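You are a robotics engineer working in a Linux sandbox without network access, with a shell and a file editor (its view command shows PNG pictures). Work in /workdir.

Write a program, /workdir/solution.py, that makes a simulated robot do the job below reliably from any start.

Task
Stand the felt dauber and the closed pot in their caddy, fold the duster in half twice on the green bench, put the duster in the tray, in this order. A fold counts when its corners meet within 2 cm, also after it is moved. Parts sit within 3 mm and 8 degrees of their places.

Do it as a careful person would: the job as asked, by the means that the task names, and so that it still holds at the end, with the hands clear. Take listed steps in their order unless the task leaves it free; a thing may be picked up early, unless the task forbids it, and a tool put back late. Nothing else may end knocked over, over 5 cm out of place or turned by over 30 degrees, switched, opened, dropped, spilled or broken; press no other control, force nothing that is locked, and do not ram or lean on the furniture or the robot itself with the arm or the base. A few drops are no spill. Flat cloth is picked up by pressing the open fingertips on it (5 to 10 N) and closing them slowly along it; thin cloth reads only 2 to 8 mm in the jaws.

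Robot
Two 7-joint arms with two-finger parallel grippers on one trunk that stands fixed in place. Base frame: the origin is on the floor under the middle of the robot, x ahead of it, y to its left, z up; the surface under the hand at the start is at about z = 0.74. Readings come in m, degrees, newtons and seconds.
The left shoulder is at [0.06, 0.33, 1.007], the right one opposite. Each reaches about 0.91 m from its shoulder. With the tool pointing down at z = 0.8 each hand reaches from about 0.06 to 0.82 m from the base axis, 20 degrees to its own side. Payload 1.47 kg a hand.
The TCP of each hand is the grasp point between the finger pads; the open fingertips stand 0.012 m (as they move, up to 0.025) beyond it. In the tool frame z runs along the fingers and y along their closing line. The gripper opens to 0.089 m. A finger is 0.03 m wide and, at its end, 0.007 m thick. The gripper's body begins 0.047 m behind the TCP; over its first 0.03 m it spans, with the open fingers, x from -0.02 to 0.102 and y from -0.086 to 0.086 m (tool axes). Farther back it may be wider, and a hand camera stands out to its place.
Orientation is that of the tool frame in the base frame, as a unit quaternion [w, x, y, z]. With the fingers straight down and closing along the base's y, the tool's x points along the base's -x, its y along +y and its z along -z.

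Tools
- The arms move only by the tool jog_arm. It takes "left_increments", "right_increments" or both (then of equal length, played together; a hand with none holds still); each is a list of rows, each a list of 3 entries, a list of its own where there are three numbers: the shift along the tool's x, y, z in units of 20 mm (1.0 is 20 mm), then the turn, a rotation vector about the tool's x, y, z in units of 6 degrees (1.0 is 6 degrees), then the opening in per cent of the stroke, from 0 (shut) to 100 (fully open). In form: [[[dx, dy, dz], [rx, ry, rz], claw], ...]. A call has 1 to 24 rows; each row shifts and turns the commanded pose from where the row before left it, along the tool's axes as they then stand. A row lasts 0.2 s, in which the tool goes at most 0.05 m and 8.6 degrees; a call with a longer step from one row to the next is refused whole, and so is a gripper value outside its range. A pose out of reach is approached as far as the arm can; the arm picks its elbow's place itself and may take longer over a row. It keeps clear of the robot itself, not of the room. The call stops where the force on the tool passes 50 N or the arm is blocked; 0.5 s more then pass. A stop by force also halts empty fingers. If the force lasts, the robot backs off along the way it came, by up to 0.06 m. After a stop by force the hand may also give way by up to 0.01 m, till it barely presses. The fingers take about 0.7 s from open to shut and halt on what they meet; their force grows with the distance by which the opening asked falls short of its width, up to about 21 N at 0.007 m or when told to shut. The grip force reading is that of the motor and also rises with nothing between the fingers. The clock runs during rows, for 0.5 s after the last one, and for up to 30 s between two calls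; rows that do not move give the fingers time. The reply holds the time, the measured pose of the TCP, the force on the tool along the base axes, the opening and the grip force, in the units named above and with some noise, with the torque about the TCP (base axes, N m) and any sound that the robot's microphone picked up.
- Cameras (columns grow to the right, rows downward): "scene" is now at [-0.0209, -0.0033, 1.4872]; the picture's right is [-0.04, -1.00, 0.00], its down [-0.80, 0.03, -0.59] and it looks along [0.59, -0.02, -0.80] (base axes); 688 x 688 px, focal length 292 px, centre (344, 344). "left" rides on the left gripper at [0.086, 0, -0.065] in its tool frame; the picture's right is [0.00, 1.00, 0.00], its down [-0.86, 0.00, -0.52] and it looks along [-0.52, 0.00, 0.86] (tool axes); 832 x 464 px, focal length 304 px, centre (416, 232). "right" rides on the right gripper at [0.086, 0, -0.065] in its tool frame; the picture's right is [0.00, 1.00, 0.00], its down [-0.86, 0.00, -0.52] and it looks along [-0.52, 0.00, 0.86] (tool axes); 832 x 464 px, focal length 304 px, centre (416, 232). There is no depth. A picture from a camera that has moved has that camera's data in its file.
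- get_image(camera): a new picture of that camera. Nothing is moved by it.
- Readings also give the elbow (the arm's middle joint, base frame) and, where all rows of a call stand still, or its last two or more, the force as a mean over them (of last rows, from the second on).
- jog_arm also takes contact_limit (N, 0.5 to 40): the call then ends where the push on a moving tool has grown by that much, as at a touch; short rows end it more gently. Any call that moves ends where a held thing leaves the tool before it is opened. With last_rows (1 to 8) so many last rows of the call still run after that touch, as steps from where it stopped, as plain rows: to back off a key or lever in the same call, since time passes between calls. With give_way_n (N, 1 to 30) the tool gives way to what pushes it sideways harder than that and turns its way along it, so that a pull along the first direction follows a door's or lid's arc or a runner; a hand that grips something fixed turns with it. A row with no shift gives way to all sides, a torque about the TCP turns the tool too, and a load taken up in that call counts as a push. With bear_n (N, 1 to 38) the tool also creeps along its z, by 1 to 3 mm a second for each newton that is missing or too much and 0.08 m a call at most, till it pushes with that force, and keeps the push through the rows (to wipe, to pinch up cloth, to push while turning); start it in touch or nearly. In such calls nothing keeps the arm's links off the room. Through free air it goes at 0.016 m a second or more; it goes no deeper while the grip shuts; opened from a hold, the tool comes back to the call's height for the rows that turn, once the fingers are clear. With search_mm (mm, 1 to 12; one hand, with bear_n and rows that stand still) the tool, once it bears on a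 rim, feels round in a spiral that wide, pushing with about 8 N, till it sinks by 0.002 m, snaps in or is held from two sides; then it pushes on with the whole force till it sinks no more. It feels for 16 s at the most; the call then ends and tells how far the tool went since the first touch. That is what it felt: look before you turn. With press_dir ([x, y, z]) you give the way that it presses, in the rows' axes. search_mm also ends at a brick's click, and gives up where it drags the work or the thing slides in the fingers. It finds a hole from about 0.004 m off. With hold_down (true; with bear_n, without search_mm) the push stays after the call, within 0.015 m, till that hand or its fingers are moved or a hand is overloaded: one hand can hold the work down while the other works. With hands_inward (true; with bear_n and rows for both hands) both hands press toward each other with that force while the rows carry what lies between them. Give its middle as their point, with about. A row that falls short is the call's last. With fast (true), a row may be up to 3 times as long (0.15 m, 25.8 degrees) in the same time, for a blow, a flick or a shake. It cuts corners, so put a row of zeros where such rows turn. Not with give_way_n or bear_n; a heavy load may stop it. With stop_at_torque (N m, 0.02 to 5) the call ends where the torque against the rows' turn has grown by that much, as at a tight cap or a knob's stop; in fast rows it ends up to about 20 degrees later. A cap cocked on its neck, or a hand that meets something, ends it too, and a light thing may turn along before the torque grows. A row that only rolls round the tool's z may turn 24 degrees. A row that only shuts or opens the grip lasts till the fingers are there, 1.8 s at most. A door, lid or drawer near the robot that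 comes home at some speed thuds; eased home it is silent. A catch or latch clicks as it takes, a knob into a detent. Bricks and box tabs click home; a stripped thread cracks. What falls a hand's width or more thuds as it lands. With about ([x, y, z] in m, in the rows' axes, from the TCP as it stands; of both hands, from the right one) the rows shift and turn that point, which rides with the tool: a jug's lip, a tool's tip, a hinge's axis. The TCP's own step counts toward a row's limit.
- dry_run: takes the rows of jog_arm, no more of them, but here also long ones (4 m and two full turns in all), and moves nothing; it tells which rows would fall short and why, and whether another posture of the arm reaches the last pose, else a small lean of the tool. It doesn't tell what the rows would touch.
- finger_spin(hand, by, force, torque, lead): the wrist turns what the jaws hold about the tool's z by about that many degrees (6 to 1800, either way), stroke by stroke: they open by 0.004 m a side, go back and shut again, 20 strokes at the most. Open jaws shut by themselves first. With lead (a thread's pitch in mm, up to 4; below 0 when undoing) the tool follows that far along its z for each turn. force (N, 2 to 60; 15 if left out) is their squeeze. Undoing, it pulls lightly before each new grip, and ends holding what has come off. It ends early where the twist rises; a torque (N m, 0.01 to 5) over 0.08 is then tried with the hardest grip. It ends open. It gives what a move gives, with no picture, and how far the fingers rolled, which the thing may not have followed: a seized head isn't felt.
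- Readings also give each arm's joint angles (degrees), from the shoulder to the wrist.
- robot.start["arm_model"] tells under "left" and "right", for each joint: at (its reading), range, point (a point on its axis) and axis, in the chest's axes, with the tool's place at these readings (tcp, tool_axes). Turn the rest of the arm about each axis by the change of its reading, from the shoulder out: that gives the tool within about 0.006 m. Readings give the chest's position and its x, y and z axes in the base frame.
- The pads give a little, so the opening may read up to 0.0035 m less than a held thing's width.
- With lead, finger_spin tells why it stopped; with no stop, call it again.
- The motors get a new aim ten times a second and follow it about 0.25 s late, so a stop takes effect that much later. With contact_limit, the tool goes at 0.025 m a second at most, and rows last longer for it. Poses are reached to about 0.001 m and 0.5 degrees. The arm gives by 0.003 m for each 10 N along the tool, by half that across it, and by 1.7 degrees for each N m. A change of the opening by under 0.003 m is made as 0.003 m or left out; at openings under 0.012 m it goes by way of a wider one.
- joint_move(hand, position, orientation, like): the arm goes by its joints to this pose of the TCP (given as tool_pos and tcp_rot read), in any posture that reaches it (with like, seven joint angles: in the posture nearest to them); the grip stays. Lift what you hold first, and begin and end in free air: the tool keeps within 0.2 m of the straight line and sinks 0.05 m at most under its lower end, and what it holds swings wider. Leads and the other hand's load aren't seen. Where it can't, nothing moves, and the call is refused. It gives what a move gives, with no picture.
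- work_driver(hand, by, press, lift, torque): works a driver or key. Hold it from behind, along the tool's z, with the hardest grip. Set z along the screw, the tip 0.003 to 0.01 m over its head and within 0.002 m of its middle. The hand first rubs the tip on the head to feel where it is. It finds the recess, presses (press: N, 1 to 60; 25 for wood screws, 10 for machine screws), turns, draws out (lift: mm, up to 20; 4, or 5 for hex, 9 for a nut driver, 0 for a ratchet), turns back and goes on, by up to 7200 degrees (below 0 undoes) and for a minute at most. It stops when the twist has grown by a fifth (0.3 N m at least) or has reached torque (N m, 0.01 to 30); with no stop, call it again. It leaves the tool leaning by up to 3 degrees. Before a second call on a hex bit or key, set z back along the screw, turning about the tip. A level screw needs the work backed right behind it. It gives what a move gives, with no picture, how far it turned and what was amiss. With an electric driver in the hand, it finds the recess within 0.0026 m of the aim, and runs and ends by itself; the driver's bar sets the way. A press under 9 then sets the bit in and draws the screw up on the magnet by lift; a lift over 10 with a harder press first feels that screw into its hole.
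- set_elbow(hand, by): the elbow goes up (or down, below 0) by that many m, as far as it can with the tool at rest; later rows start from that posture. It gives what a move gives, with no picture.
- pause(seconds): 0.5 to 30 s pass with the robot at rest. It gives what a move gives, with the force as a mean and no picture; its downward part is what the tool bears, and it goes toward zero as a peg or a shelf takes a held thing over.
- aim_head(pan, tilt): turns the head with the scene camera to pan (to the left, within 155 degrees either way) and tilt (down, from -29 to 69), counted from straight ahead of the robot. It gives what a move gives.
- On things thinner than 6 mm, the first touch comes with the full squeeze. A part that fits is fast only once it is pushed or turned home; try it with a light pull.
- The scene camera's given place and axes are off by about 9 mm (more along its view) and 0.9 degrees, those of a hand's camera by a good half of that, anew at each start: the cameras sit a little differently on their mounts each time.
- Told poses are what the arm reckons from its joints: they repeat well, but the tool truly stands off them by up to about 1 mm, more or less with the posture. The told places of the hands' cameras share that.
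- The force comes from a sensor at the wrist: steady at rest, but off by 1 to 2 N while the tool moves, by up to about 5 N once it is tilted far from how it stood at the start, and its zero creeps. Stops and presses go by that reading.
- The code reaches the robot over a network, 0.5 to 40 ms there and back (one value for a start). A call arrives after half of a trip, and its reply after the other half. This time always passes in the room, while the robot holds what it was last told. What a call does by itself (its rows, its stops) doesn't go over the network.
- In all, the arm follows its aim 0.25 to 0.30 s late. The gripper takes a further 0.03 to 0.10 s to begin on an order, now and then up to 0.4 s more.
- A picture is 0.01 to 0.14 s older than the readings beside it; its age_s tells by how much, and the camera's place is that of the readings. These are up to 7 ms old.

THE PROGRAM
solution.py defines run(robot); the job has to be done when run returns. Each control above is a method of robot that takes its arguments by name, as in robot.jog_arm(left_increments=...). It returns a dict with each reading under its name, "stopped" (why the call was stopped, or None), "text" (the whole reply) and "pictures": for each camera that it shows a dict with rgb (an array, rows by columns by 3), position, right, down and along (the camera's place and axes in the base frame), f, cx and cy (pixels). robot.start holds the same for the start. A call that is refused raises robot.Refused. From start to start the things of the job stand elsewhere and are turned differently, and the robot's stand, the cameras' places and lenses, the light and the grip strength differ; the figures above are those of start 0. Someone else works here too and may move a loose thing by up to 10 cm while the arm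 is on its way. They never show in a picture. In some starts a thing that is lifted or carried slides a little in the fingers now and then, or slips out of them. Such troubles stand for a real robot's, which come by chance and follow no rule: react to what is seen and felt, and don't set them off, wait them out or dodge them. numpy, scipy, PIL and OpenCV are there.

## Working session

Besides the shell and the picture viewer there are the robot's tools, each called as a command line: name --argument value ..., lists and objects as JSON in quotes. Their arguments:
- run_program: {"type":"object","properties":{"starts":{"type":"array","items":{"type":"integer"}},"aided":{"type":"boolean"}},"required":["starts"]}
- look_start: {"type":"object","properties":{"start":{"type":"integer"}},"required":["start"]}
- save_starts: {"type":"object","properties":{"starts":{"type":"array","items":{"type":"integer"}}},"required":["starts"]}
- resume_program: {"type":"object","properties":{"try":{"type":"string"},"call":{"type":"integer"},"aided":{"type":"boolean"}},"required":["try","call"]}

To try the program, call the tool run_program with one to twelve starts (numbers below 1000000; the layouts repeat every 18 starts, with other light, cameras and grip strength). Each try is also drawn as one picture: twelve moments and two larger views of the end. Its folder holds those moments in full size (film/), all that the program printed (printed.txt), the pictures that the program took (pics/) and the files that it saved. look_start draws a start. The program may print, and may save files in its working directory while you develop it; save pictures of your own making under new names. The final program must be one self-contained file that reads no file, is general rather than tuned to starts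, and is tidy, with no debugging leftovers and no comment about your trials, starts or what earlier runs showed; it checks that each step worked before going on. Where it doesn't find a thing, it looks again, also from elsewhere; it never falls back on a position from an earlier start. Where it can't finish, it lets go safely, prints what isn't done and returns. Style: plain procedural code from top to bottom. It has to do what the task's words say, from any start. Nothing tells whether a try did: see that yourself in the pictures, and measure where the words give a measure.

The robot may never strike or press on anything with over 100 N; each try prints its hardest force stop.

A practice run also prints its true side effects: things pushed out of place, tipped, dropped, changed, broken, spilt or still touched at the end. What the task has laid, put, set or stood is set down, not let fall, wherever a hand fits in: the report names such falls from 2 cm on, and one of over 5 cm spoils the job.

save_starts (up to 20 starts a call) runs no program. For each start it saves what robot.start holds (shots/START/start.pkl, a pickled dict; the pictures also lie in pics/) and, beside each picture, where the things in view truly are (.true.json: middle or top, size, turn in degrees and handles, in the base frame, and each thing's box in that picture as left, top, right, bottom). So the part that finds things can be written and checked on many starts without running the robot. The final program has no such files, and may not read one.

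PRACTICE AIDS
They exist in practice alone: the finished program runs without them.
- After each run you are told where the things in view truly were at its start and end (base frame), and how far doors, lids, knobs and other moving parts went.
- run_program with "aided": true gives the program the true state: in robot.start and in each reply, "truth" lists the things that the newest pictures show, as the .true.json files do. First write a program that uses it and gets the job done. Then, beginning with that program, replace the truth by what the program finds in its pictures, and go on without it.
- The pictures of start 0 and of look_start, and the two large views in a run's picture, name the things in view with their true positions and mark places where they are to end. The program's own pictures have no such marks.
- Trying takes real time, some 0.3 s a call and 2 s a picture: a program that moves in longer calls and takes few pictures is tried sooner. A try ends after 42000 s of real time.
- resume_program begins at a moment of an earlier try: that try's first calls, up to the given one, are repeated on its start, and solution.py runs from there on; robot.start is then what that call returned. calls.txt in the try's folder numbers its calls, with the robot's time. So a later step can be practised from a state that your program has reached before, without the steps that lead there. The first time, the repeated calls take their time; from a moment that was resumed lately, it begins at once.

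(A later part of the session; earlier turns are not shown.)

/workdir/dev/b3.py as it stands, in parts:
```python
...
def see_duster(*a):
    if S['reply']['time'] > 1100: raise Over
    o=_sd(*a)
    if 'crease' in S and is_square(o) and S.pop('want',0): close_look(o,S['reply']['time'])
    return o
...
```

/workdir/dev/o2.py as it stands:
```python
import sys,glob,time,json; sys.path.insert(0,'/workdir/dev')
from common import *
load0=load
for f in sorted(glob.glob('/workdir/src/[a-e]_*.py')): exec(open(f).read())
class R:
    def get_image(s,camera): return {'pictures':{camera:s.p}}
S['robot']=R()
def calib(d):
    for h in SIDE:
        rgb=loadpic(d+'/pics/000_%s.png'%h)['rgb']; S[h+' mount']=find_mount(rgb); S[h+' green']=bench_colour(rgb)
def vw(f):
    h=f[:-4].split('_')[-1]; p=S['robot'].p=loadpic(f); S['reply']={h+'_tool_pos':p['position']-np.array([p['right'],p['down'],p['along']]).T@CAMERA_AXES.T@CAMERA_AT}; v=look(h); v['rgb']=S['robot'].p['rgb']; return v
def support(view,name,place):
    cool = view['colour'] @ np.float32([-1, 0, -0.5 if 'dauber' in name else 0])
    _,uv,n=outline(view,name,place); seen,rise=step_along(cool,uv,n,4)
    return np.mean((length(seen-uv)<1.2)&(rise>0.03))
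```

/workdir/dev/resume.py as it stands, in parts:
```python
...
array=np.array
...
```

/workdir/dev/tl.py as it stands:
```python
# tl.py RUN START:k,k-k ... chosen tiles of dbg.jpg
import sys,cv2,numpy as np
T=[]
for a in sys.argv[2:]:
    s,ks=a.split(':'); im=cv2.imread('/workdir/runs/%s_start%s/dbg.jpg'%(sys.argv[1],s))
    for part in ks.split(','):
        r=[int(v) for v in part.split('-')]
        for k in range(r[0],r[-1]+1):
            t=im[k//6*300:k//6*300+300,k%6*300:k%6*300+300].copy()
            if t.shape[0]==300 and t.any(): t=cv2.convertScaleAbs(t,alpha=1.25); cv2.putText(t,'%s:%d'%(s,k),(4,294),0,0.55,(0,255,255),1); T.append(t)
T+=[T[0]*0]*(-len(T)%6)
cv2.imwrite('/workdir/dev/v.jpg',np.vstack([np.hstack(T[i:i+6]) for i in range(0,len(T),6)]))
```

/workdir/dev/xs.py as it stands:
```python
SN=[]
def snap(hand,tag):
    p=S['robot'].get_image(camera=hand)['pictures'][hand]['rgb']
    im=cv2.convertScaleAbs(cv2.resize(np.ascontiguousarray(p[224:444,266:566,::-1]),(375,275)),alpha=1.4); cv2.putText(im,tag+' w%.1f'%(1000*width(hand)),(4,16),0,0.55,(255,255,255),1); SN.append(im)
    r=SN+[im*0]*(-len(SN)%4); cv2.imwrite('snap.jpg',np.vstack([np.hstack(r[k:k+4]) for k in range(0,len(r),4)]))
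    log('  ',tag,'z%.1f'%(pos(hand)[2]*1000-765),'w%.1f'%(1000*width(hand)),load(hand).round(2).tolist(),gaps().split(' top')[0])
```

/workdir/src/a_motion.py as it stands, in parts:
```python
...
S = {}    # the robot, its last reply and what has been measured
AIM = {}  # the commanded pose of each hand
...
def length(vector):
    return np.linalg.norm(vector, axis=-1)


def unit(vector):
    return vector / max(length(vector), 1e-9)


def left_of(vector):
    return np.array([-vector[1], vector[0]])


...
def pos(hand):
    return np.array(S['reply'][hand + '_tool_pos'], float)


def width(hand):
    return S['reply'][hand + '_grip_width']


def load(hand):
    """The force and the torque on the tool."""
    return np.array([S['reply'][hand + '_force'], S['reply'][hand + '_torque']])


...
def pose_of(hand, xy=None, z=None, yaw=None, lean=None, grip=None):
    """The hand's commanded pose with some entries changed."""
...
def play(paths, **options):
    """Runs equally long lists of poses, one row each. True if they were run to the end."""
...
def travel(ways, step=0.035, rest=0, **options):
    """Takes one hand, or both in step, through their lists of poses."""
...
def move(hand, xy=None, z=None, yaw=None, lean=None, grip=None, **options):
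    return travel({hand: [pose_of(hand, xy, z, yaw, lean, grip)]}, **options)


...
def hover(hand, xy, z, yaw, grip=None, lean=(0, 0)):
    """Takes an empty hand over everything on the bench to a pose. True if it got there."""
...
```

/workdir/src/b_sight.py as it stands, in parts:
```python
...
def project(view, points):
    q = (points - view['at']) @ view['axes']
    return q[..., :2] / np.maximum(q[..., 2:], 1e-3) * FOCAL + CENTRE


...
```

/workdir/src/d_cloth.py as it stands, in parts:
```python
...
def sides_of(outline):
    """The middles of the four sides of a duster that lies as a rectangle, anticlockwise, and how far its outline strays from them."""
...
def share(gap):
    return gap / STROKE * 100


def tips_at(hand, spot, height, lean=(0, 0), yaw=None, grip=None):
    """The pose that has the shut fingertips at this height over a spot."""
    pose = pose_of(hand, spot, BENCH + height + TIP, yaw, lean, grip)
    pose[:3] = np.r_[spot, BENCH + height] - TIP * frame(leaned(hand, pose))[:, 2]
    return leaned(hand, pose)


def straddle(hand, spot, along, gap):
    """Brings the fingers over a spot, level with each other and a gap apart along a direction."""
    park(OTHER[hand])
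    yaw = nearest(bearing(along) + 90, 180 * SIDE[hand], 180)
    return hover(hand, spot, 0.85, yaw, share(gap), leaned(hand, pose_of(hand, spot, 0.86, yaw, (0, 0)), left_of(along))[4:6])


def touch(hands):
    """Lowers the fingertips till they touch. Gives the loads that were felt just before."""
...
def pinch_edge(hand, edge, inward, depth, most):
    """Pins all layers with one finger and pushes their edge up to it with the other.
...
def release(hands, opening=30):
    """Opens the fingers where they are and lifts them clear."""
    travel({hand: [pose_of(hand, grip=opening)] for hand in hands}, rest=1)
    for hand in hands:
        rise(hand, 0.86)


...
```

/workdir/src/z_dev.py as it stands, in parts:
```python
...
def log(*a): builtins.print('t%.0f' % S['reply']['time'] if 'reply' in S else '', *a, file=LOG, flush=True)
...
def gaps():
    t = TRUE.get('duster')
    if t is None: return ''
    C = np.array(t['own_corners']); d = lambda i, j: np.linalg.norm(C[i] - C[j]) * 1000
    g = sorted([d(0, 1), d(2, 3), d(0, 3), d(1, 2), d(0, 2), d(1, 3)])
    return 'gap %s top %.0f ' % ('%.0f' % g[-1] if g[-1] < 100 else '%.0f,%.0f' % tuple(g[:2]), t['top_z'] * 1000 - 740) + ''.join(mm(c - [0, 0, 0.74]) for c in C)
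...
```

View /workdir/dev/v.jpg

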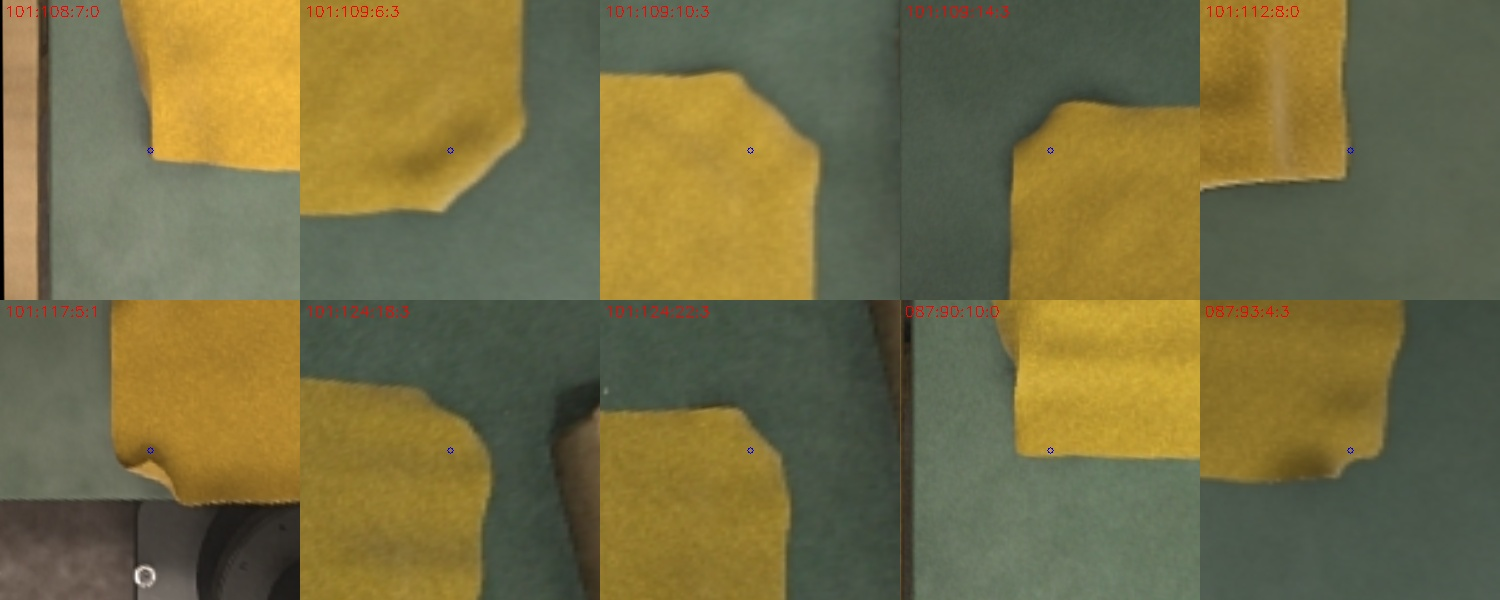

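```bash
cd /workdir; python3 dev/tl.py 101 109:1-6 117:0-5 124:13-18 112:3-8; for s in 109 117 112; do grep -E "^t[0-9]+ (SPREAD|TUG|SHAKE|  span|T )" runs/101_start$s/log.txt | head -24 | cut -c1-34 | tr '\n' ';'; echo; echo; done
```

```text
t96 T A0.27 124x203 s92 ;t126   span 255 [1.7, 2.5];t142 SPREAD  ;t154 T A0.69 223x281 s160 ;t179   span 287 [2.0, 2.0];t195 SPREAD  ;t206 T A0.81 246x306 s158 ;t225 TUG  ;t236 T A0.85 262x303 s156 ;t258 TUG  ;t270 T A0.98 307x311 s72 ;t290 TUG  ;t301 T A0.98 308x312 s60 ;t327   span 268 [2.0, 2.0];t344 SPREAD  ;t354 T A1.00 312x312 s26 ;t378 TUG  ;t396 T A1.01 312x314 s28 ;t416 TUG  ;t428 T A1.02 311x315 s29 ;t450 TUG  ;t465 T A1.02 313x316 s27 ;t497   span 267 [2.0, 2.0];t514 SPREAD  ;

t99 T A0.29 133x181 s118 ;t129   span 204 [1.9, 2.6];t146 SPREAD  ;t157 T A0.48 182x213 s141 ;t194   span 280 [2.9, 2.9];t211 SPREAD  ;t222 T A0.66 231x273 s122 ;t254   span 262 [1.9, 2.6];t271 SPREAD  ;t281 T A0.61 199x289 s104 ;t312   span 279 [6.7, 2.9];t330 SPREAD  ;t339 T A0.64 208x290 s114 ;t371   span 264 [1.9, 1.9];t387 SPREAD  ;t399 T A1.01 309x316 s18 ;t430   span 281 [1.9, 1.9];t447 T A0.53 159x321 s8 gap 8,36 t;t475 T A0.26 158x160 s5 st30,9 gap;t493 T A0.26 159x161 s4 st15,4 gap;t519 T A0.26 157x158 s4 st18,2 gap;t558 T A0.26 157x163 s4 st28,1 gap;t577 T A0.27 160x164 s6 st26,5 gap;t596 T A0.27 158x164 s8 st23,7 gap;

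t105 T A0.27 129x201 s74 ;t136   span 188 [2.4, 2.7];t153 SPREAD  ;t167 T A0.69 246x271 s71 ;t198   span 220 [3.7, 2.0];t214 SPREAD  ;t226 T A0.84 261x309 s14 ;t246 TUG  ;t258 T A0.85 261x313 s11 ;t280 TUG  ;t295 T A0.86 262x314 s10 ;t315 TUG  ;t327 T A0.86 262x315 s7 ;t357   span 276 [2.0, 2.0];t374 SPREAD  ;t383 T A0.72 220x315 s18 ;t414   span 270 [2.0, 2.0];t431 SPREAD  ;t442 T A0.99 303x314 s12 ;t464 TUG  ;t481 T A1.01 312x316 s16 ;t507   span 278 [2.0, 2.0];t525 T A0.52 159x317 s3 gap 4,8 to;t553 T A0.27 162x163 s6 st7,1 gap ;
```

View /workdir/dev/v.jpg

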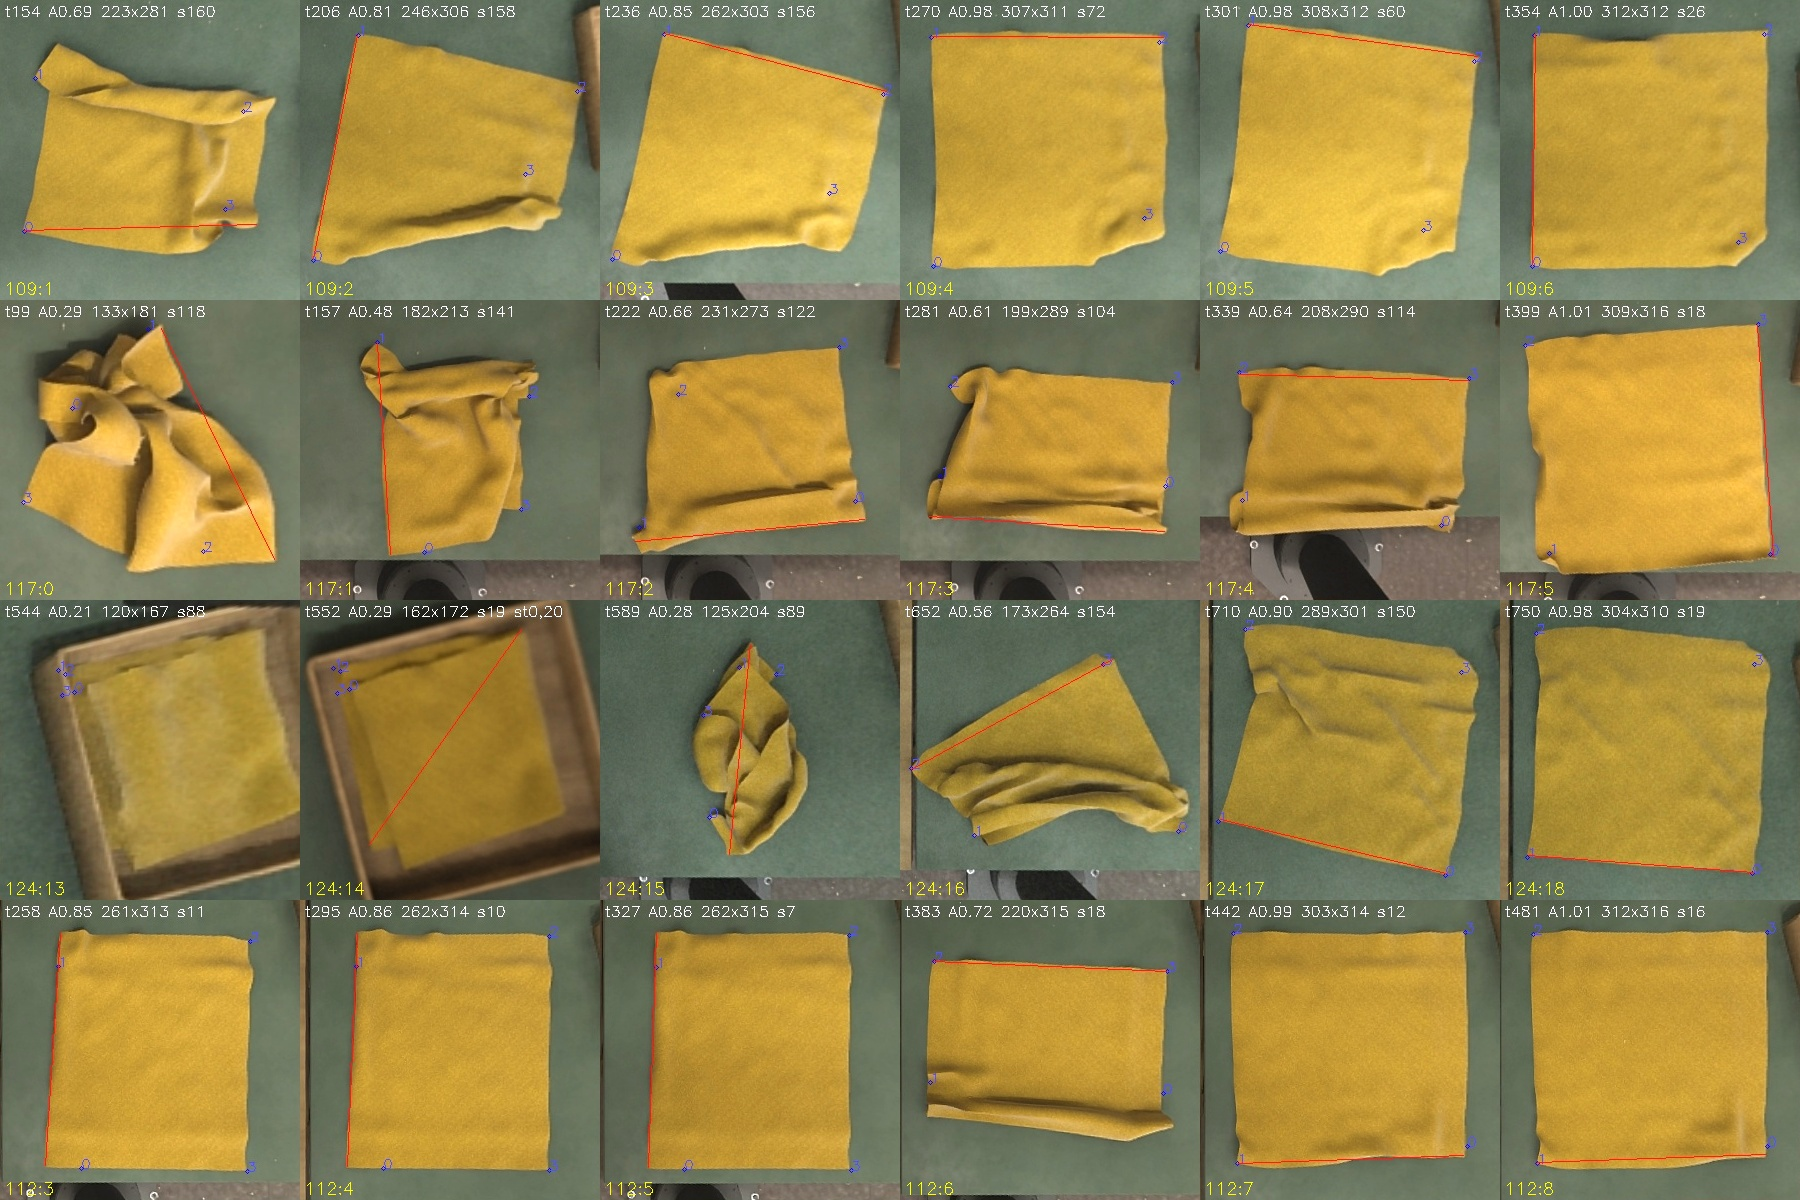

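```bash
cd /workdir; diff <(sed -n '/^def spread/,/^# ---/p' src_bak5/d_cloth.py) <(sed -n '/^def spread/,/^# ---/p' src/d_cloth.py); for s in 108 109 110 111 112 113 114 115 116 117 124; do echo -n "$s: "; grep -E "pinch_edge.*d42|FOLD_STRIP|T A0.[2345].*gap|PAT" runs/101_start$s/log.txt | sed -E 's/ top.*//; s/^t[0-9]+ +//; s/pinch_edge True d42//; s/T A//' | grep -B1 -A3 "^ w" | tr '\n' ';' | cut -c1-520; echo; done; python3 dev/tl.py 101 112:23-24 113:5-6 117:22-23 108:8-9 114:5-6 109:15-16
```

```text
4c4
<     The edge that was held lands pointing forward, with a pleat behind it.
---
>     The edge that was held lands pointing forward, and the fingers open while they press on it, which undoes their pleat.
17,20c17,21
<     for _ in range(2):
<         if carry_pair([(end + s * way, z, 90, 25) for s, z in ((0, 0.775), (0, 0.775), (0, 0.775), (-0.025, 0.825))], span, 0.02, 25 * way):
<             break
<     release(SIDE, 25)
---
>     carry_pair([(end + 0.01 * way, 0.769, 90, 0)], span, 0.018)
>     carry_pair([(end + 0.01 * way, None, 90, 0)] * 6, span, bear_n=8)
>     gaps = np.r_[0, 0, np.linspace(0, 0.07, 14), 0.07]
>     carry_pair([(end + (0.01 + gap / 2) * way, None, 90, share(gap)) for gap in gaps], span, bear_n=8)
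>     release(SIDE, share(gaps[-1]))
28c29
<     spots = [middle + aside * left_of(inward) + (0.006 + depth[(abs(along - aside) < 0.012) & (depth < 0.1)].max(initial=-0.02)) * inward
---
>     spots = [middle + aside * left_of(inward) + (0.005 + depth[(abs(along - aside) < 0.012) & (depth < 0.1)].max(initial=-0.02)) * inward
108: 0.52 159x317 s6 gap 4,11; w7.7>7.7 gap 10,11;FOLD_STRIP  ;0.25 151x160 s30 st0,2 gap 63;PAT  gap 80;

109: 0.53 160x320 s6 gap 12,39; w8.7>3.6 gap 16,39;FOLD_STRIP  ;0.28 163x164 s5 st9,10 gap 46;PAT  gap 50;

110: 0.52 160x315 s5 gap 5,5; w5.2>5.2 gap 4,11;FOLD_STRIP  ;0.27 160x161 s5 st8,5 gap 9;PAT  gap 9;

111: 0.52 159x316 s7 gap 8,8; w6.8>6.8 gap 7,12;FOLD_STRIP  ;0.27 160x163 s6 st0,2 gap 12;PAT  gap 12;

112: 0.52 159x317 s3 gap 4,8; w7.5>7.5 gap 7,34;FOLD_STRIP  ;0.27 162x163 s6 st7,1 gap 17;PAT  gap 13;--;0.52 157x322 s6 gap 14,17; w6.8>6.8 gap 17,23;FOLD_STRIP  ;0.26 156x165 s10 st48,48 gap 16,18;PAT  gap 14,26;

113: 0.51 158x315 s8 gap 11,13; w6.5>6.5 gap 13,19;FOLD_STRIP  ;0.24 145x159 s8 st48,12 gap 97;PAT  gap 62;

114: 0.52 157x318 s9 gap 11,14; w11.2>11.2 gap 11,20;FOLD_STRIP  ;0.52 159x318 s10 gap 9,16; w2.5>2.5 gap 7,31;FOLD_STRIP  ;0.27 159x164 s8 st22,12 gap 31;PAT  gap 17;

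115: 0.52 157x315 s5 gap 5,8; w7.2>7.2 gap 5,29;FOLD_STRIP  ;0.26 157x160 s5 st0,4 gap 7;PAT  gap 5;

116: 0.52 159x316 s7 gap 6,8; w4.7>4.7 gap 8,25;FOLD_STRIP  ;0.26 156x161 s5 st8,3 gap 9;PAT  gap 12;

117: 0.53 159x321 s8 gap 8,36; w2.6>2.6 gap 8,32;FOLD_STRIP  ;0.26 158x160 s5 st30,9 gap 46;PAT  gap 33;--;0.52 158x320 s5 gap 6,7; w7.0>7.0 gap 7,17;FOLD_STRIP  ;0.27 161x165 s18 st0,5 gap 6,21;PAT  gap 84;

124: 0.52 159x315 s5 gap 6,7; w7.1>7.1 gap 6,12;FOLD_STRIP  ;0.26 157x160 s4 st8,1 gap 12;PAT  gap 10;--;0.53 159x319 s8 gap 5,20; w7.1>7.1 gap 20,33;FOLD_STRIP  ;0.26 159x159 s3 st1,1 gap 29;PAT  gap 29;
```

View /workdir/dev/v.jpg

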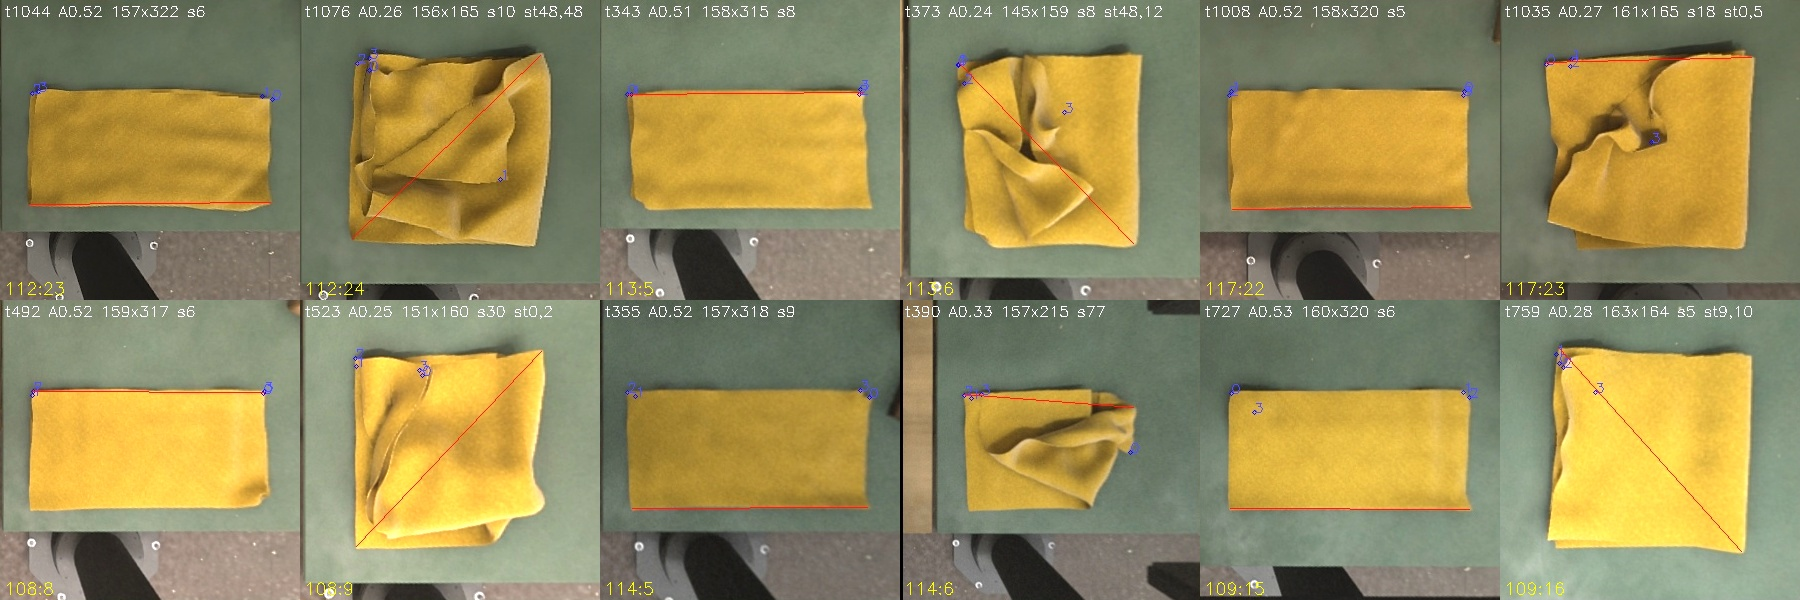

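```bash
cd /workdir; cat > dev/xw.py <<'EOF'
SN=[]
def watch(hand,tag,centre,half=150):
    p=S['robot'].get_image(camera=hand)['pictures'][hand]
    uv=project({'at':np.array(p['position']),'axes':np.array([p['right'],p['down'],p['along']]).T},np.array([centre]))[0].astype(int)
    q=np.pad(p['rgb'],((300,300),(300,300),(0,0)))[uv[1]+300-half*3//4:uv[1]+300+half*3//4,uv[0]+300-half:uv[0]+300+half,::-1]
    im=cv2.convertScaleAbs(cv2.resize(np.ascontiguousarray(q),(400,300)),alpha=1.3); cv2.putText(im,tag+' w%.1f,%.1f'%(1000*width('left'),1000*width('right')),(4,16),0,0.55,(255,255,255),1); SN.append(im)
    r=SN+[im*0]*(-len(SN)%4); cv2.imwrite('snap.jpg',np.vstack([np.hstack(r[k:k+4]) for k in range(0,len(r),4)]))
    log('  ',tag,'w%.1f'%(1000*width('left')),gaps())
EOF
cat > dev/x32.py <<'EOF'
def experiment():
    outline=see_duster(S['patch'])
    middles = sides_of(outline)[0]
    start, goal = sorted(middles[np.argmax(length(middles[:2] - middles[2:]))::2], key=lambda middle: middle[1])
    way, depth = unit(goal - start), 0.042
    S['crease'] = -way
    thickness = pinch_edge('left', start, way, depth, 0.0078)
    hover('right',start+[0.17,-0.12],0.86,-40,100,(-10,10))
    W=lambda tag: watch('right',tag,pos('left')-[0,0,0.03],130)
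    W('grip')
    doubled = 0.0055 < thickness < 0.0078
    radius = (length(goal - start) - (0.004 if doubled else 0.013)) / 2 - depth
    way = unit(way - 0.018 * left_of(way))
    arc = [(radius * (1 - np.cos(a)), radius * np.sin(a), np.interp(a, [1.05, 2.6], [0, 30]), 0) for a in np.radians(np.r_[15:151:15, 162, 172])]
    off = [(2 * radius, 0.014, 30, 25)] * 3 + [(2 * radius + 0.025, 0.053, 30, 25), (2 * radius + 0.025, 0.078, 0, 25)]
    arc, off = ([tips_at('left', start + (depth + s) * way, height + 0.002, -lean * way, grip=grip) for s, height, lean, grip in steps] for steps in (arc, off))
    for k,part in enumerate((arc[:2],arc[2:4],arc[4:6],arc[6:8],arc[8:10],arc[10:],off[:3],off[3:4],off[4:])):
        travel({'left': part}, 0.02)
        if k==2: hover('right',start+[0.22,-0.02],0.86,-15,100,(-10,5))
        W(str(k))
    release(['left'])
    see_duster(S['patch'] + [-0.06, 0.08], 0.97)
EOF
cat dev/xw.py dev/x32.py > dev/xx.py; cd dev; python3 resume.py 101_start113 5 xx.py
```

```text
['199 342.6 s get_image\n']
```

resume_program --try "101_start113" --call 199 --aided true

```text
start 113: the program crashed; ended at 363 s after 13 calls; force stops 0; side effects: wx cloth is still touched; picture: runs/102_start113/film.png
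truly, at the start (base frame, m): caddy middle [0.511, -0.266, 0.748], turned -82.0 degrees; turned pot middle [0.378, -0.12, 0.759], turned 31.0 degrees; turned lid middle [0.373, -0.261, 0.756], turned -38.0 degrees; felt dauber middle [0.516, -0.116, 0.767], turned -38.0 degrees; duster middle [0.598, 0.041, 0.76], its own corners [[0.625, 0.08, 0.742], [0.69, 0.018, 0.755], [0.502, -0.021, 0.741], [0.567, 0.115, 0.742]], 26% lying open; green bench top [0.69, -0.37, 0.74], turned 180.0 degrees; tray top [0.707, -0.244, 0.745], turned -70.0 degrees; maple pillar middle [0.462, -0.423, 0.822], turned -90.0 degrees; maple pillar middle [0.462, -0.471, 0.822], turned -90.0 degrees; red candle middle [0.408, -0.423, 0.78], turned -90.0 degrees; maple pillar middle [0.462, -0.519, 0.822], turned -90.0 degrees; red candle middle [0.408, -0.471, 0.78], turned -90.0 degrees; red candle middle [0.408, -0.519, 0.78], turned -90.0 degrees; pillar rack middle [0.435, -0.495, 0.752], turned -90.0 degrees; maple pillar middle [0.462, -0.567, 0.822], turned -90.0 degrees; red candle middle [0.408, -0.567, 0.78], turned -90.0 degrees
truly, at the end (base frame, m): caddy middle [0.511, -0.266, 0.748], turned -82.0 degrees; turned pot middle [0.508, -0.238, 0.763], turned 31.0 degrees; turned lid middle [0.508, -0.238, 0.79], turned -37.0 degrees; felt dauber middle [0.517, -0.308, 0.771], turned -38.0 degrees; duster middle [0.45, 0.082, 0.744], its own corners [[0.521, 0.238, 0.741], [0.521, 0.232, 0.752], [0.505, -0.054, 0.774], [0.49, -0.054, 0.76]], 46% lying open; green bench top [0.69, -0.37, 0.74], turned 180.0 degrees; tray top [0.707, -0.244, 0.745], turned -70.0 degrees; tray middle [0.707, -0.244, 0.755], turned -70.0 degrees; maple pillar middle [0.462, -0.423, 0.822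], turned -90.0 degrees; vane wheel middle [0.628, -0.48, 0.763], turned -90.0 degrees; maple pillar middle [0.462, -0.471, 0.822], turned -90.0 degrees; red candle middle [0.408, -0.423, 0.78], turned -90.0 degrees; red candle middle [0.408, -0.471, 0.78], turned -90.0 degrees; maple pillar middle [0.462, -0.519, 0.822], turned -90.0 degrees; pillar rack middle [0.435, -0.495, 0.752], turned -90.0 degrees; red candle middle [0.408, -0.519, 0.78], turned -90.0 degrees
truly, parts that move: postal carton back bottom flap turns from 90 (shut) to 0 (open) degrees: 0 at the start, 0 to 0 on the way, 0 at the end; postal carton right bottom flap turns from 90 (shut) to 0 (open) degrees: -0 at the start, -0 to -0 on the way, -0 at the end; postal carton back wall turns from 90 (shut) to 0 (open) degrees: 178 at the start, 178 to 178 on the way, 178 at the end; postal carton right wall turns from 90 (shut) to 0 (open) degrees: 2 at the start, 2 to 2 on the way, 2 at the end; postal carton back top flap turns from 90 (shut) to 0 (open) degrees: 0 at the start, 0 to 0 on the way, 0 at the end; postal carton front bottom flap turns from 90 (shut) to 0 (open) degrees: 0 at the start, 0 to 0 on the way, 0 at the end
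Traceback (most recent call last):
  File "solution.py", line 1299, in run
    try: _run(Spy(robot))
         ~~~~^^^^^^^^^^^^
  File "solution.py", line 1306, in _run
    experiment()
    ~~~~~~~~~~^^
  File "solution.py", line 1324, in experiment
    W('grip')
    ~^^^^^^^^
  File "solution.py", line 1323, in <lambda>
    W=lambda tag: watch('right',tag,pos('left')-[0,0,0.03],130)
                  ~~~~~^^^^^^^^^^^^^^^^^^^^^^^^^^^^^^^^^^^^^^^^
  File "solution.py", line 1312, in watch
    im=cv2.convertScaleAbs(cv2.resize(np.ascontiguousarray(q),(400,300)),alpha=1.3); cv2.putText(im,tag+' w%.1f,%.1f'%(1000*width('left'),1000*width('right')),(4,16),0,0.55,(255,255,255),1); SN.append(im)
                           ~~~~~~~~~~^^^^^^^^^^^^^^^^^^^^^^^^^^^^^^^^^^^
cv2.error: OpenCV(4.12.0) /io/opencv/modules/imgproc/src/resize.cpp:4208: error: (-215:Assertion failed) !ssize.empty() in function 'resize'
```

```bash
cd /workdir; d=$(ls -d runs/102*); cp $d/snap.jpg dev/v.jpg; cut -c1-150 $d/log.txt
```

```text
t345 T A0.52 158x315 s8 gap 11,13 top 16 (521 242 1)(521 237 13)(521 -67 10)(527 -69 1)
t359  pinch_edge True d42 w6.8>6.8 gap 13,20
t363 Traceback (most recent call last):
  File "solution.py", line 1299, in run
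    try: _run(Spy(robot))
         ~~~~^^^^^^^^^^^^
  File "solution.py", line 1306, in _run
    experiment()
    ~~~~~~~~~~^^
  File "solution.py", line 1324, in experiment
    W('grip')
    ~^^^^^^^^
  File "solution.py", line 1323, in <lambda>
    W=lambda tag: watch('right',tag,pos('left')-[0,0,0.03],130)
                  ~~~~~^^^^^^^^^^^^^^^^^^^^^^^^^^^^^^^^^^^^^^^^
  File "solution.py", line 1312, in watch
    im=cv2.convertScaleAbs(cv2.resize(np.ascontiguousarray(q),(400,300)),alpha=1.3); cv2.putText(im,tag+' w%.1f,%.1f'%(1000*width('left'),1000*width('
                           ~~~~~~~~~~^^^^^^^^^^^^^^^^^^^^^^^^^^^^^^^^^^^
cv2.error: OpenCV(4.12.0) /io/opencv/modules/imgproc/src/resize.cpp:4208: error: (-215:Assertion failed) !ssize.empty() in function 'resize'


cp: cannot stat 'runs/102_start113/snap.jpg': No such file or directory
```

View /workdir/dev/v.jpg

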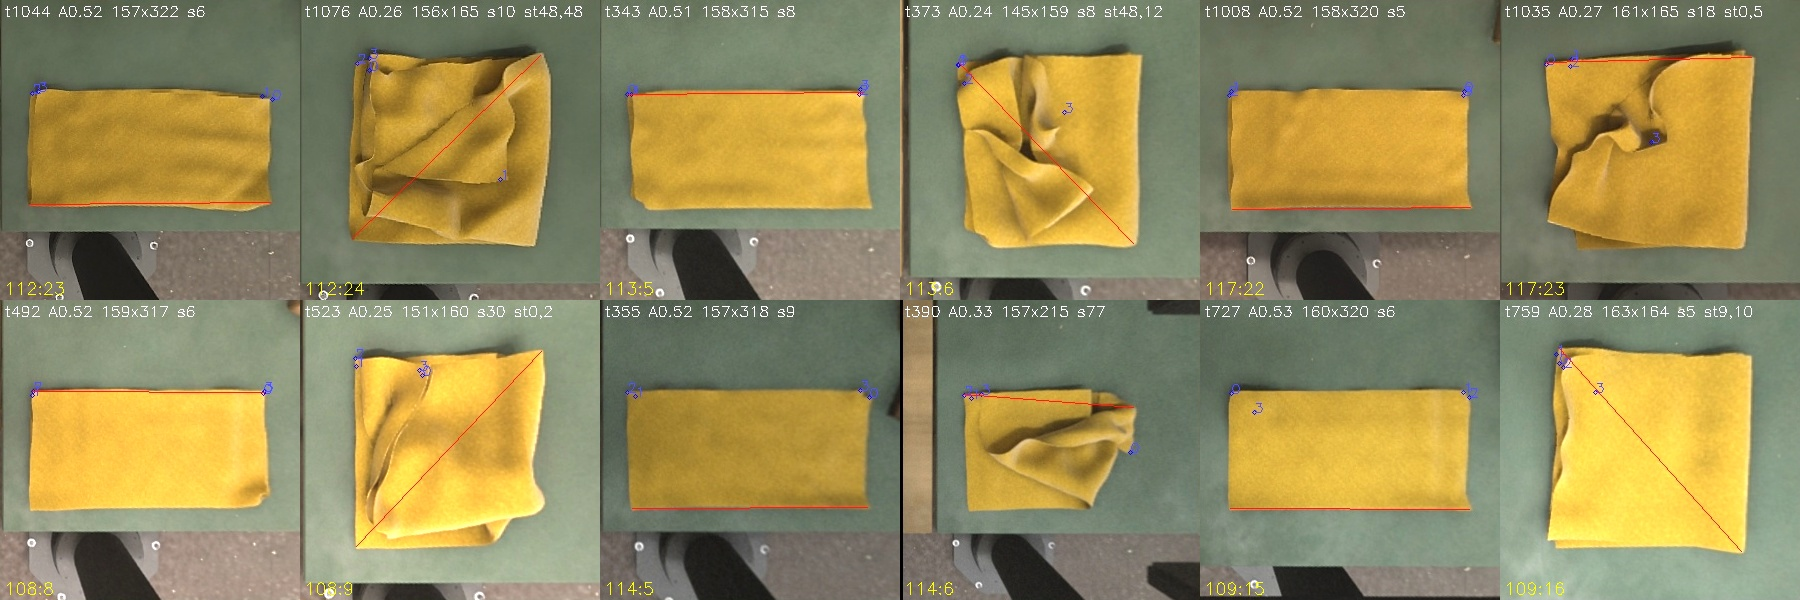

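```bash
cd /workdir; sed -i "s/start+\[0.17,-0.12\],0.86,-40,100,(-10,10)/start+[0.14,-0.14],0.85,-225,100,(-12,12)/; s/start+\[0.22,-0.02\],0.86,-15,100,(-10,5)/start+[0.2,0.0],0.85,-210,100,(-12,8)/" dev/x32.py; cat dev/xw.py dev/x32.py > dev/xx.py; cd dev; python3 resume.py 101_start113 5 xx.py
```

```text
['199 342.6 s get_image\n']
```

resume_program --try "101_start113" --call 199 --aided true

```text
start 113: the program ran to its end; ended at 392 s after 42 calls; force stops 0; side effects: none; picture: runs/103_start113/film.png
truly, at the start (base frame, m): caddy middle [0.511, -0.266, 0.748], turned -82.0 degrees; turned pot middle [0.378, -0.12, 0.759], turned 31.0 degrees; turned lid middle [0.373, -0.261, 0.756], turned -38.0 degrees; felt dauber middle [0.516, -0.116, 0.767], turned -38.0 degrees; duster middle [0.598, 0.041, 0.76], its own corners [[0.625, 0.08, 0.742], [0.69, 0.018, 0.755], [0.502, -0.021, 0.741], [0.567, 0.115, 0.742]], 26% lying open; green bench top [0.69, -0.37, 0.74], turned 180.0 degrees; tray top [0.707, -0.244, 0.745], turned -70.0 degrees; maple pillar middle [0.462, -0.423, 0.822], turned -90.0 degrees; maple pillar middle [0.462, -0.471, 0.822], turned -90.0 degrees; red candle middle [0.408, -0.423, 0.78], turned -90.0 degrees; maple pillar middle [0.462, -0.519, 0.822], turned -90.0 degrees; red candle middle [0.408, -0.471, 0.78], turned -90.0 degrees; red candle middle [0.408, -0.519, 0.78], turned -90.0 degrees; pillar rack middle [0.435, -0.495, 0.752], turned -90.0 degrees; maple pillar middle [0.462, -0.567, 0.822], turned -90.0 degrees; red candle middle [0.408, -0.567, 0.78], turned -90.0 degrees
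truly, at the end (base frame, m): caddy middle [0.511, -0.266, 0.748], turned -82.0 degrees; turned pot middle [0.508, -0.238, 0.763], turned 31.0 degrees; turned lid middle [0.508, -0.238, 0.79], turned -37.0 degrees; felt dauber middle [0.517, -0.308, 0.771], turned -38.0 degrees; duster middle [0.453, 0.157, 0.746], its own corners [[0.519, 0.24, 0.741], [0.518, 0.239, 0.744], [0.506, 0.24, 0.744], [0.498, 0.143, 0.756]], 24% lying open; green bench top [0.69, -0.37, 0.74], turned 180.0 degrees; tray top [0.707, -0.244, 0.745], turned -70.0 degrees; maple pillar middle [0.462, -0.567, 0.822], turned -90.0 degrees; maple pillar middle [0.462, -0.519, 0.822], turned -90.0 degrees; maple pillar middle [0.462, -0.471, 0.822], turned -90.0 degrees; maple pillar middle [0.462, -0.423, 0.822], turned -90.0 degrees; red candle middle [0.408, -0.567, 0.78], turned -90.0 degrees; red candle middle [0.408, -0.519, 0.78], turned -90.0 degrees; turned tree middle [0.408, -0.646, 0.783], turned -90.0 degrees; red candle middle [0.408, -0.471, 0.78], turned -90.0 degrees; turned tree middle [0.408, -0.693, 0.783], turned -90.0 degrees
truly, parts that move: postal carton back bottom flap turns from 90 (shut) to 0 (open) degrees: 0 at the start, 0 to 0 on the way, 0 at the end; postal carton back wall turns from 90 (shut) to 0 (open) degrees: 178 at the start, 178 to 178 on the way, 178 at the end; postal carton back top flap turns from 90 (shut) to 0 (open) degrees: 0 at the start, 0 to 0 on the way, 0 at the end
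```

```bash
cd /workdir; d=$(ls -d runs/*/ | tail -1); cp $d/snap.jpg dev/v.jpg; cut -c1-150 $d/log.txt
```

```text
t345 T A0.52 158x315 s8 gap 11,13 top 16 (521 242 1)(521 237 13)(521 -67 10)(527 -69 1)
t360  pinch_edge True d42 w5.1>5.1 gap 13,25
t364    grip w5.1 gap 13,26 top 29 (521 237 1)(521 231 12)(499 -48 24)(495 -65 5)
t366    0 w2.4 gap 13,46 top 77 (521 237 1)(521 231 12)(496 -31 75)(481 -49 35)
t367    1 w2.4 gap 12,49 top 117 (521 237 1)(521 232 12)(495 8 116)(477 -8 73)
t371    2 w2.4 gap 12,51 top 135 (521 237 1)(521 232 12)(494 67 135)(477 43 93)
t372    3 w2.4 gap 12,52 top 121 (521 237 1)(521 232 12)(496 129 121)(479 96 85)
t374    4 w2.4 gap 12,53 top 83 (521 237 1)(521 232 12)(495 173 83)(479 135 50)
t375    5 w2.4 gap 13,52 top 45 (519 241 1)(518 235 13)(495 193 45)(476 152 19)
t376    6 w22.4 gap 11,22 top 40 (519 241 1)(519 236 11)(498 230 10)(494 147 32)
t377    7 w22.4 gap 3,12 top 34 (519 240 1)(518 239 4)(506 240 4)(498 143 16)
t379    8 w22.4 gap 3,12 top 34 (519 240 1)(518 239 4)(506 240 4)(498 143 16)
t392 T A0.25 153x157 s10 st1,8 gap 3,12 top 34 (519 240 1)(518 239 4)(506 240 4)(498 143 16)
```

View /workdir/dev/v.jpg

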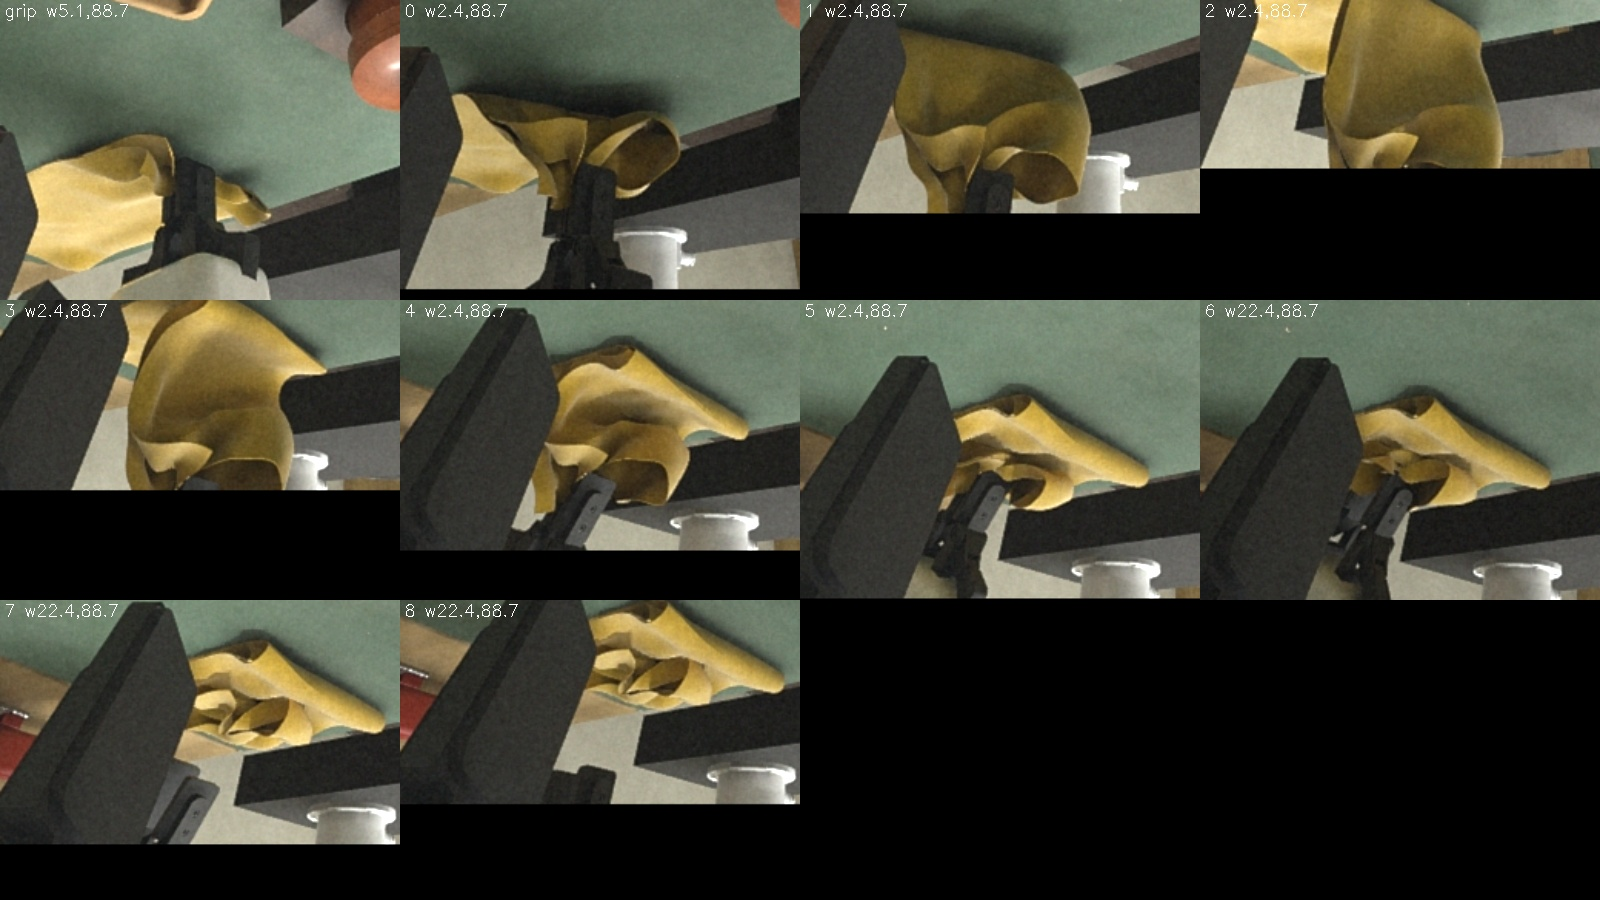

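```bash
cd /workdir; cat > dev/x33.py <<'EOF'
def experiment():
    outline=see_duster(S['patch'])
    middles = sides_of(outline)[0]
    edge, goal = sorted(middles[np.argmax(length(middles[:2] - middles[2:]))::2], key=lambda middle: middle[1])
    inward, depth, hand = unit(goal - edge), 0.042, 'left'
    span, tilt = depth + 0.007, 1.5
    straddle(hand, edge + inward * (depth - span / 2), inward, span)
    roll = AIM[hand][4:6].copy()
    move(hand, lean=roll + tilt * inward)
    idle = touch([hand])[0]
    for _ in range(3):
        play({hand: [pose_of(hand, lean=roll + tilt * inward)] * 5}, bear_n=10)
        force, torque = load(hand) - idle
        uneven = -(torque[:2] @ left_of(inward) + 0.02 * force[:2] @ inward) / max(force[2], 5) / (span + 0.007) - 0.05
        log('uneven',uneven,tilt,roll)
        if abs(uneven) < 0.15:
            break
        tilt += 1.6 * np.clip(uneven, -0.5, 0.5)
    pinned = AIM[hand][:2] + inward * span / 2
    def drawn_to(gaps):
        return {hand: [pose_of(hand, pinned - inward * gap / 2, lean=roll + tilt * span / max(gap, 0.02) * inward, grip=share(gap)) for gap in gaps]}
    snap(hand,'0')
    for g in np.linspace(span, 0, 9)[1:]:
        play(drawn_to([g,g]), bear_n=10); snap(hand,'%.0f'%(g*1000))
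    for k in range(3):
        travel({hand:[tips_at(hand,pinned+0.004*k*inward,0.015*(k+1))]},0.02); snap(hand,'up')
EOF
cat dev/xs.py dev/x33.py > dev/xx.py; cd dev; python3 resume.py 101_start113 5 xx.py
```

```text
['199 342.6 s get_image\n']
```

resume_program --try "101_start113" --call 199 --aided true

```text
start 113: the program ran to its end; ended at 369 s after 33 calls; force stops 0; side effects: wx cloth is still touched; picture: runs/104_start113/film.png
truly, at the start (base frame, m): caddy middle [0.511, -0.266, 0.748], turned -82.0 degrees; turned pot middle [0.378, -0.12, 0.759], turned 31.0 degrees; turned lid middle [0.373, -0.261, 0.756], turned -38.0 degrees; felt dauber middle [0.516, -0.116, 0.767], turned -38.0 degrees; duster middle [0.598, 0.041, 0.76], its own corners [[0.625, 0.08, 0.742], [0.69, 0.018, 0.755], [0.502, -0.021, 0.741], [0.567, 0.115, 0.742]], 26% lying open; green bench top [0.69, -0.37, 0.74], turned 180.0 degrees; tray top [0.707, -0.244, 0.745], turned -70.0 degrees; maple pillar middle [0.462, -0.423, 0.822], turned -90.0 degrees; maple pillar middle [0.462, -0.471, 0.822], turned -90.0 degrees; red candle middle [0.408, -0.423, 0.78], turned -90.0 degrees; maple pillar middle [0.462, -0.519, 0.822], turned -90.0 degrees; red candle middle [0.408, -0.471, 0.78], turned -90.0 degrees; red candle middle [0.408, -0.519, 0.78], turned -90.0 degrees; pillar rack middle [0.435, -0.495, 0.752], turned -90.0 degrees; maple pillar middle [0.462, -0.567, 0.822], turned -90.0 degrees; red candle middle [0.408, -0.567, 0.78], turned -90.0 degrees
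truly, at the end (base frame, m): caddy middle [0.511, -0.266, 0.748], turned -82.0 degrees; turned pot middle [0.508, -0.238, 0.763], turned 31.0 degrees; turned lid middle [0.508, -0.238, 0.79], turned -37.0 degrees; felt dauber middle [0.517, -0.308, 0.771], turned -38.0 degrees; duster middle [0.45, 0.085, 0.746], its own corners [[0.522, 0.24, 0.741], [0.521, 0.234, 0.752], [0.505, -0.03, 0.797], [0.513, -0.069, 0.741]], 47% lying open; green bench top [0.69, -0.37, 0.74], turned 180.0 degrees; tray top [0.707, -0.244, 0.745], turned -70.0 degrees; maple pillar middle [0.462, -0.567, 0.822], turned -90.0 degrees; maple pillar middle [0.462, -0.519, 0.822], turned -90.0 degrees; maple pillar middle [0.462, -0.471, 0.822], turned -90.0 degrees; maple pillar middle [0.462, -0.423, 0.822], turned -90.0 degrees; red candle middle [0.408, -0.567, 0.78], turned -90.0 degrees; red candle middle [0.408, -0.519, 0.78], turned -90.0 degrees; turned tree middle [0.408, -0.646, 0.783], turned -90.0 degrees; red candle middle [0.408, -0.471, 0.78], turned -90.0 degrees; turned tree middle [0.408, -0.693, 0.783], turned -90.0 degrees
```

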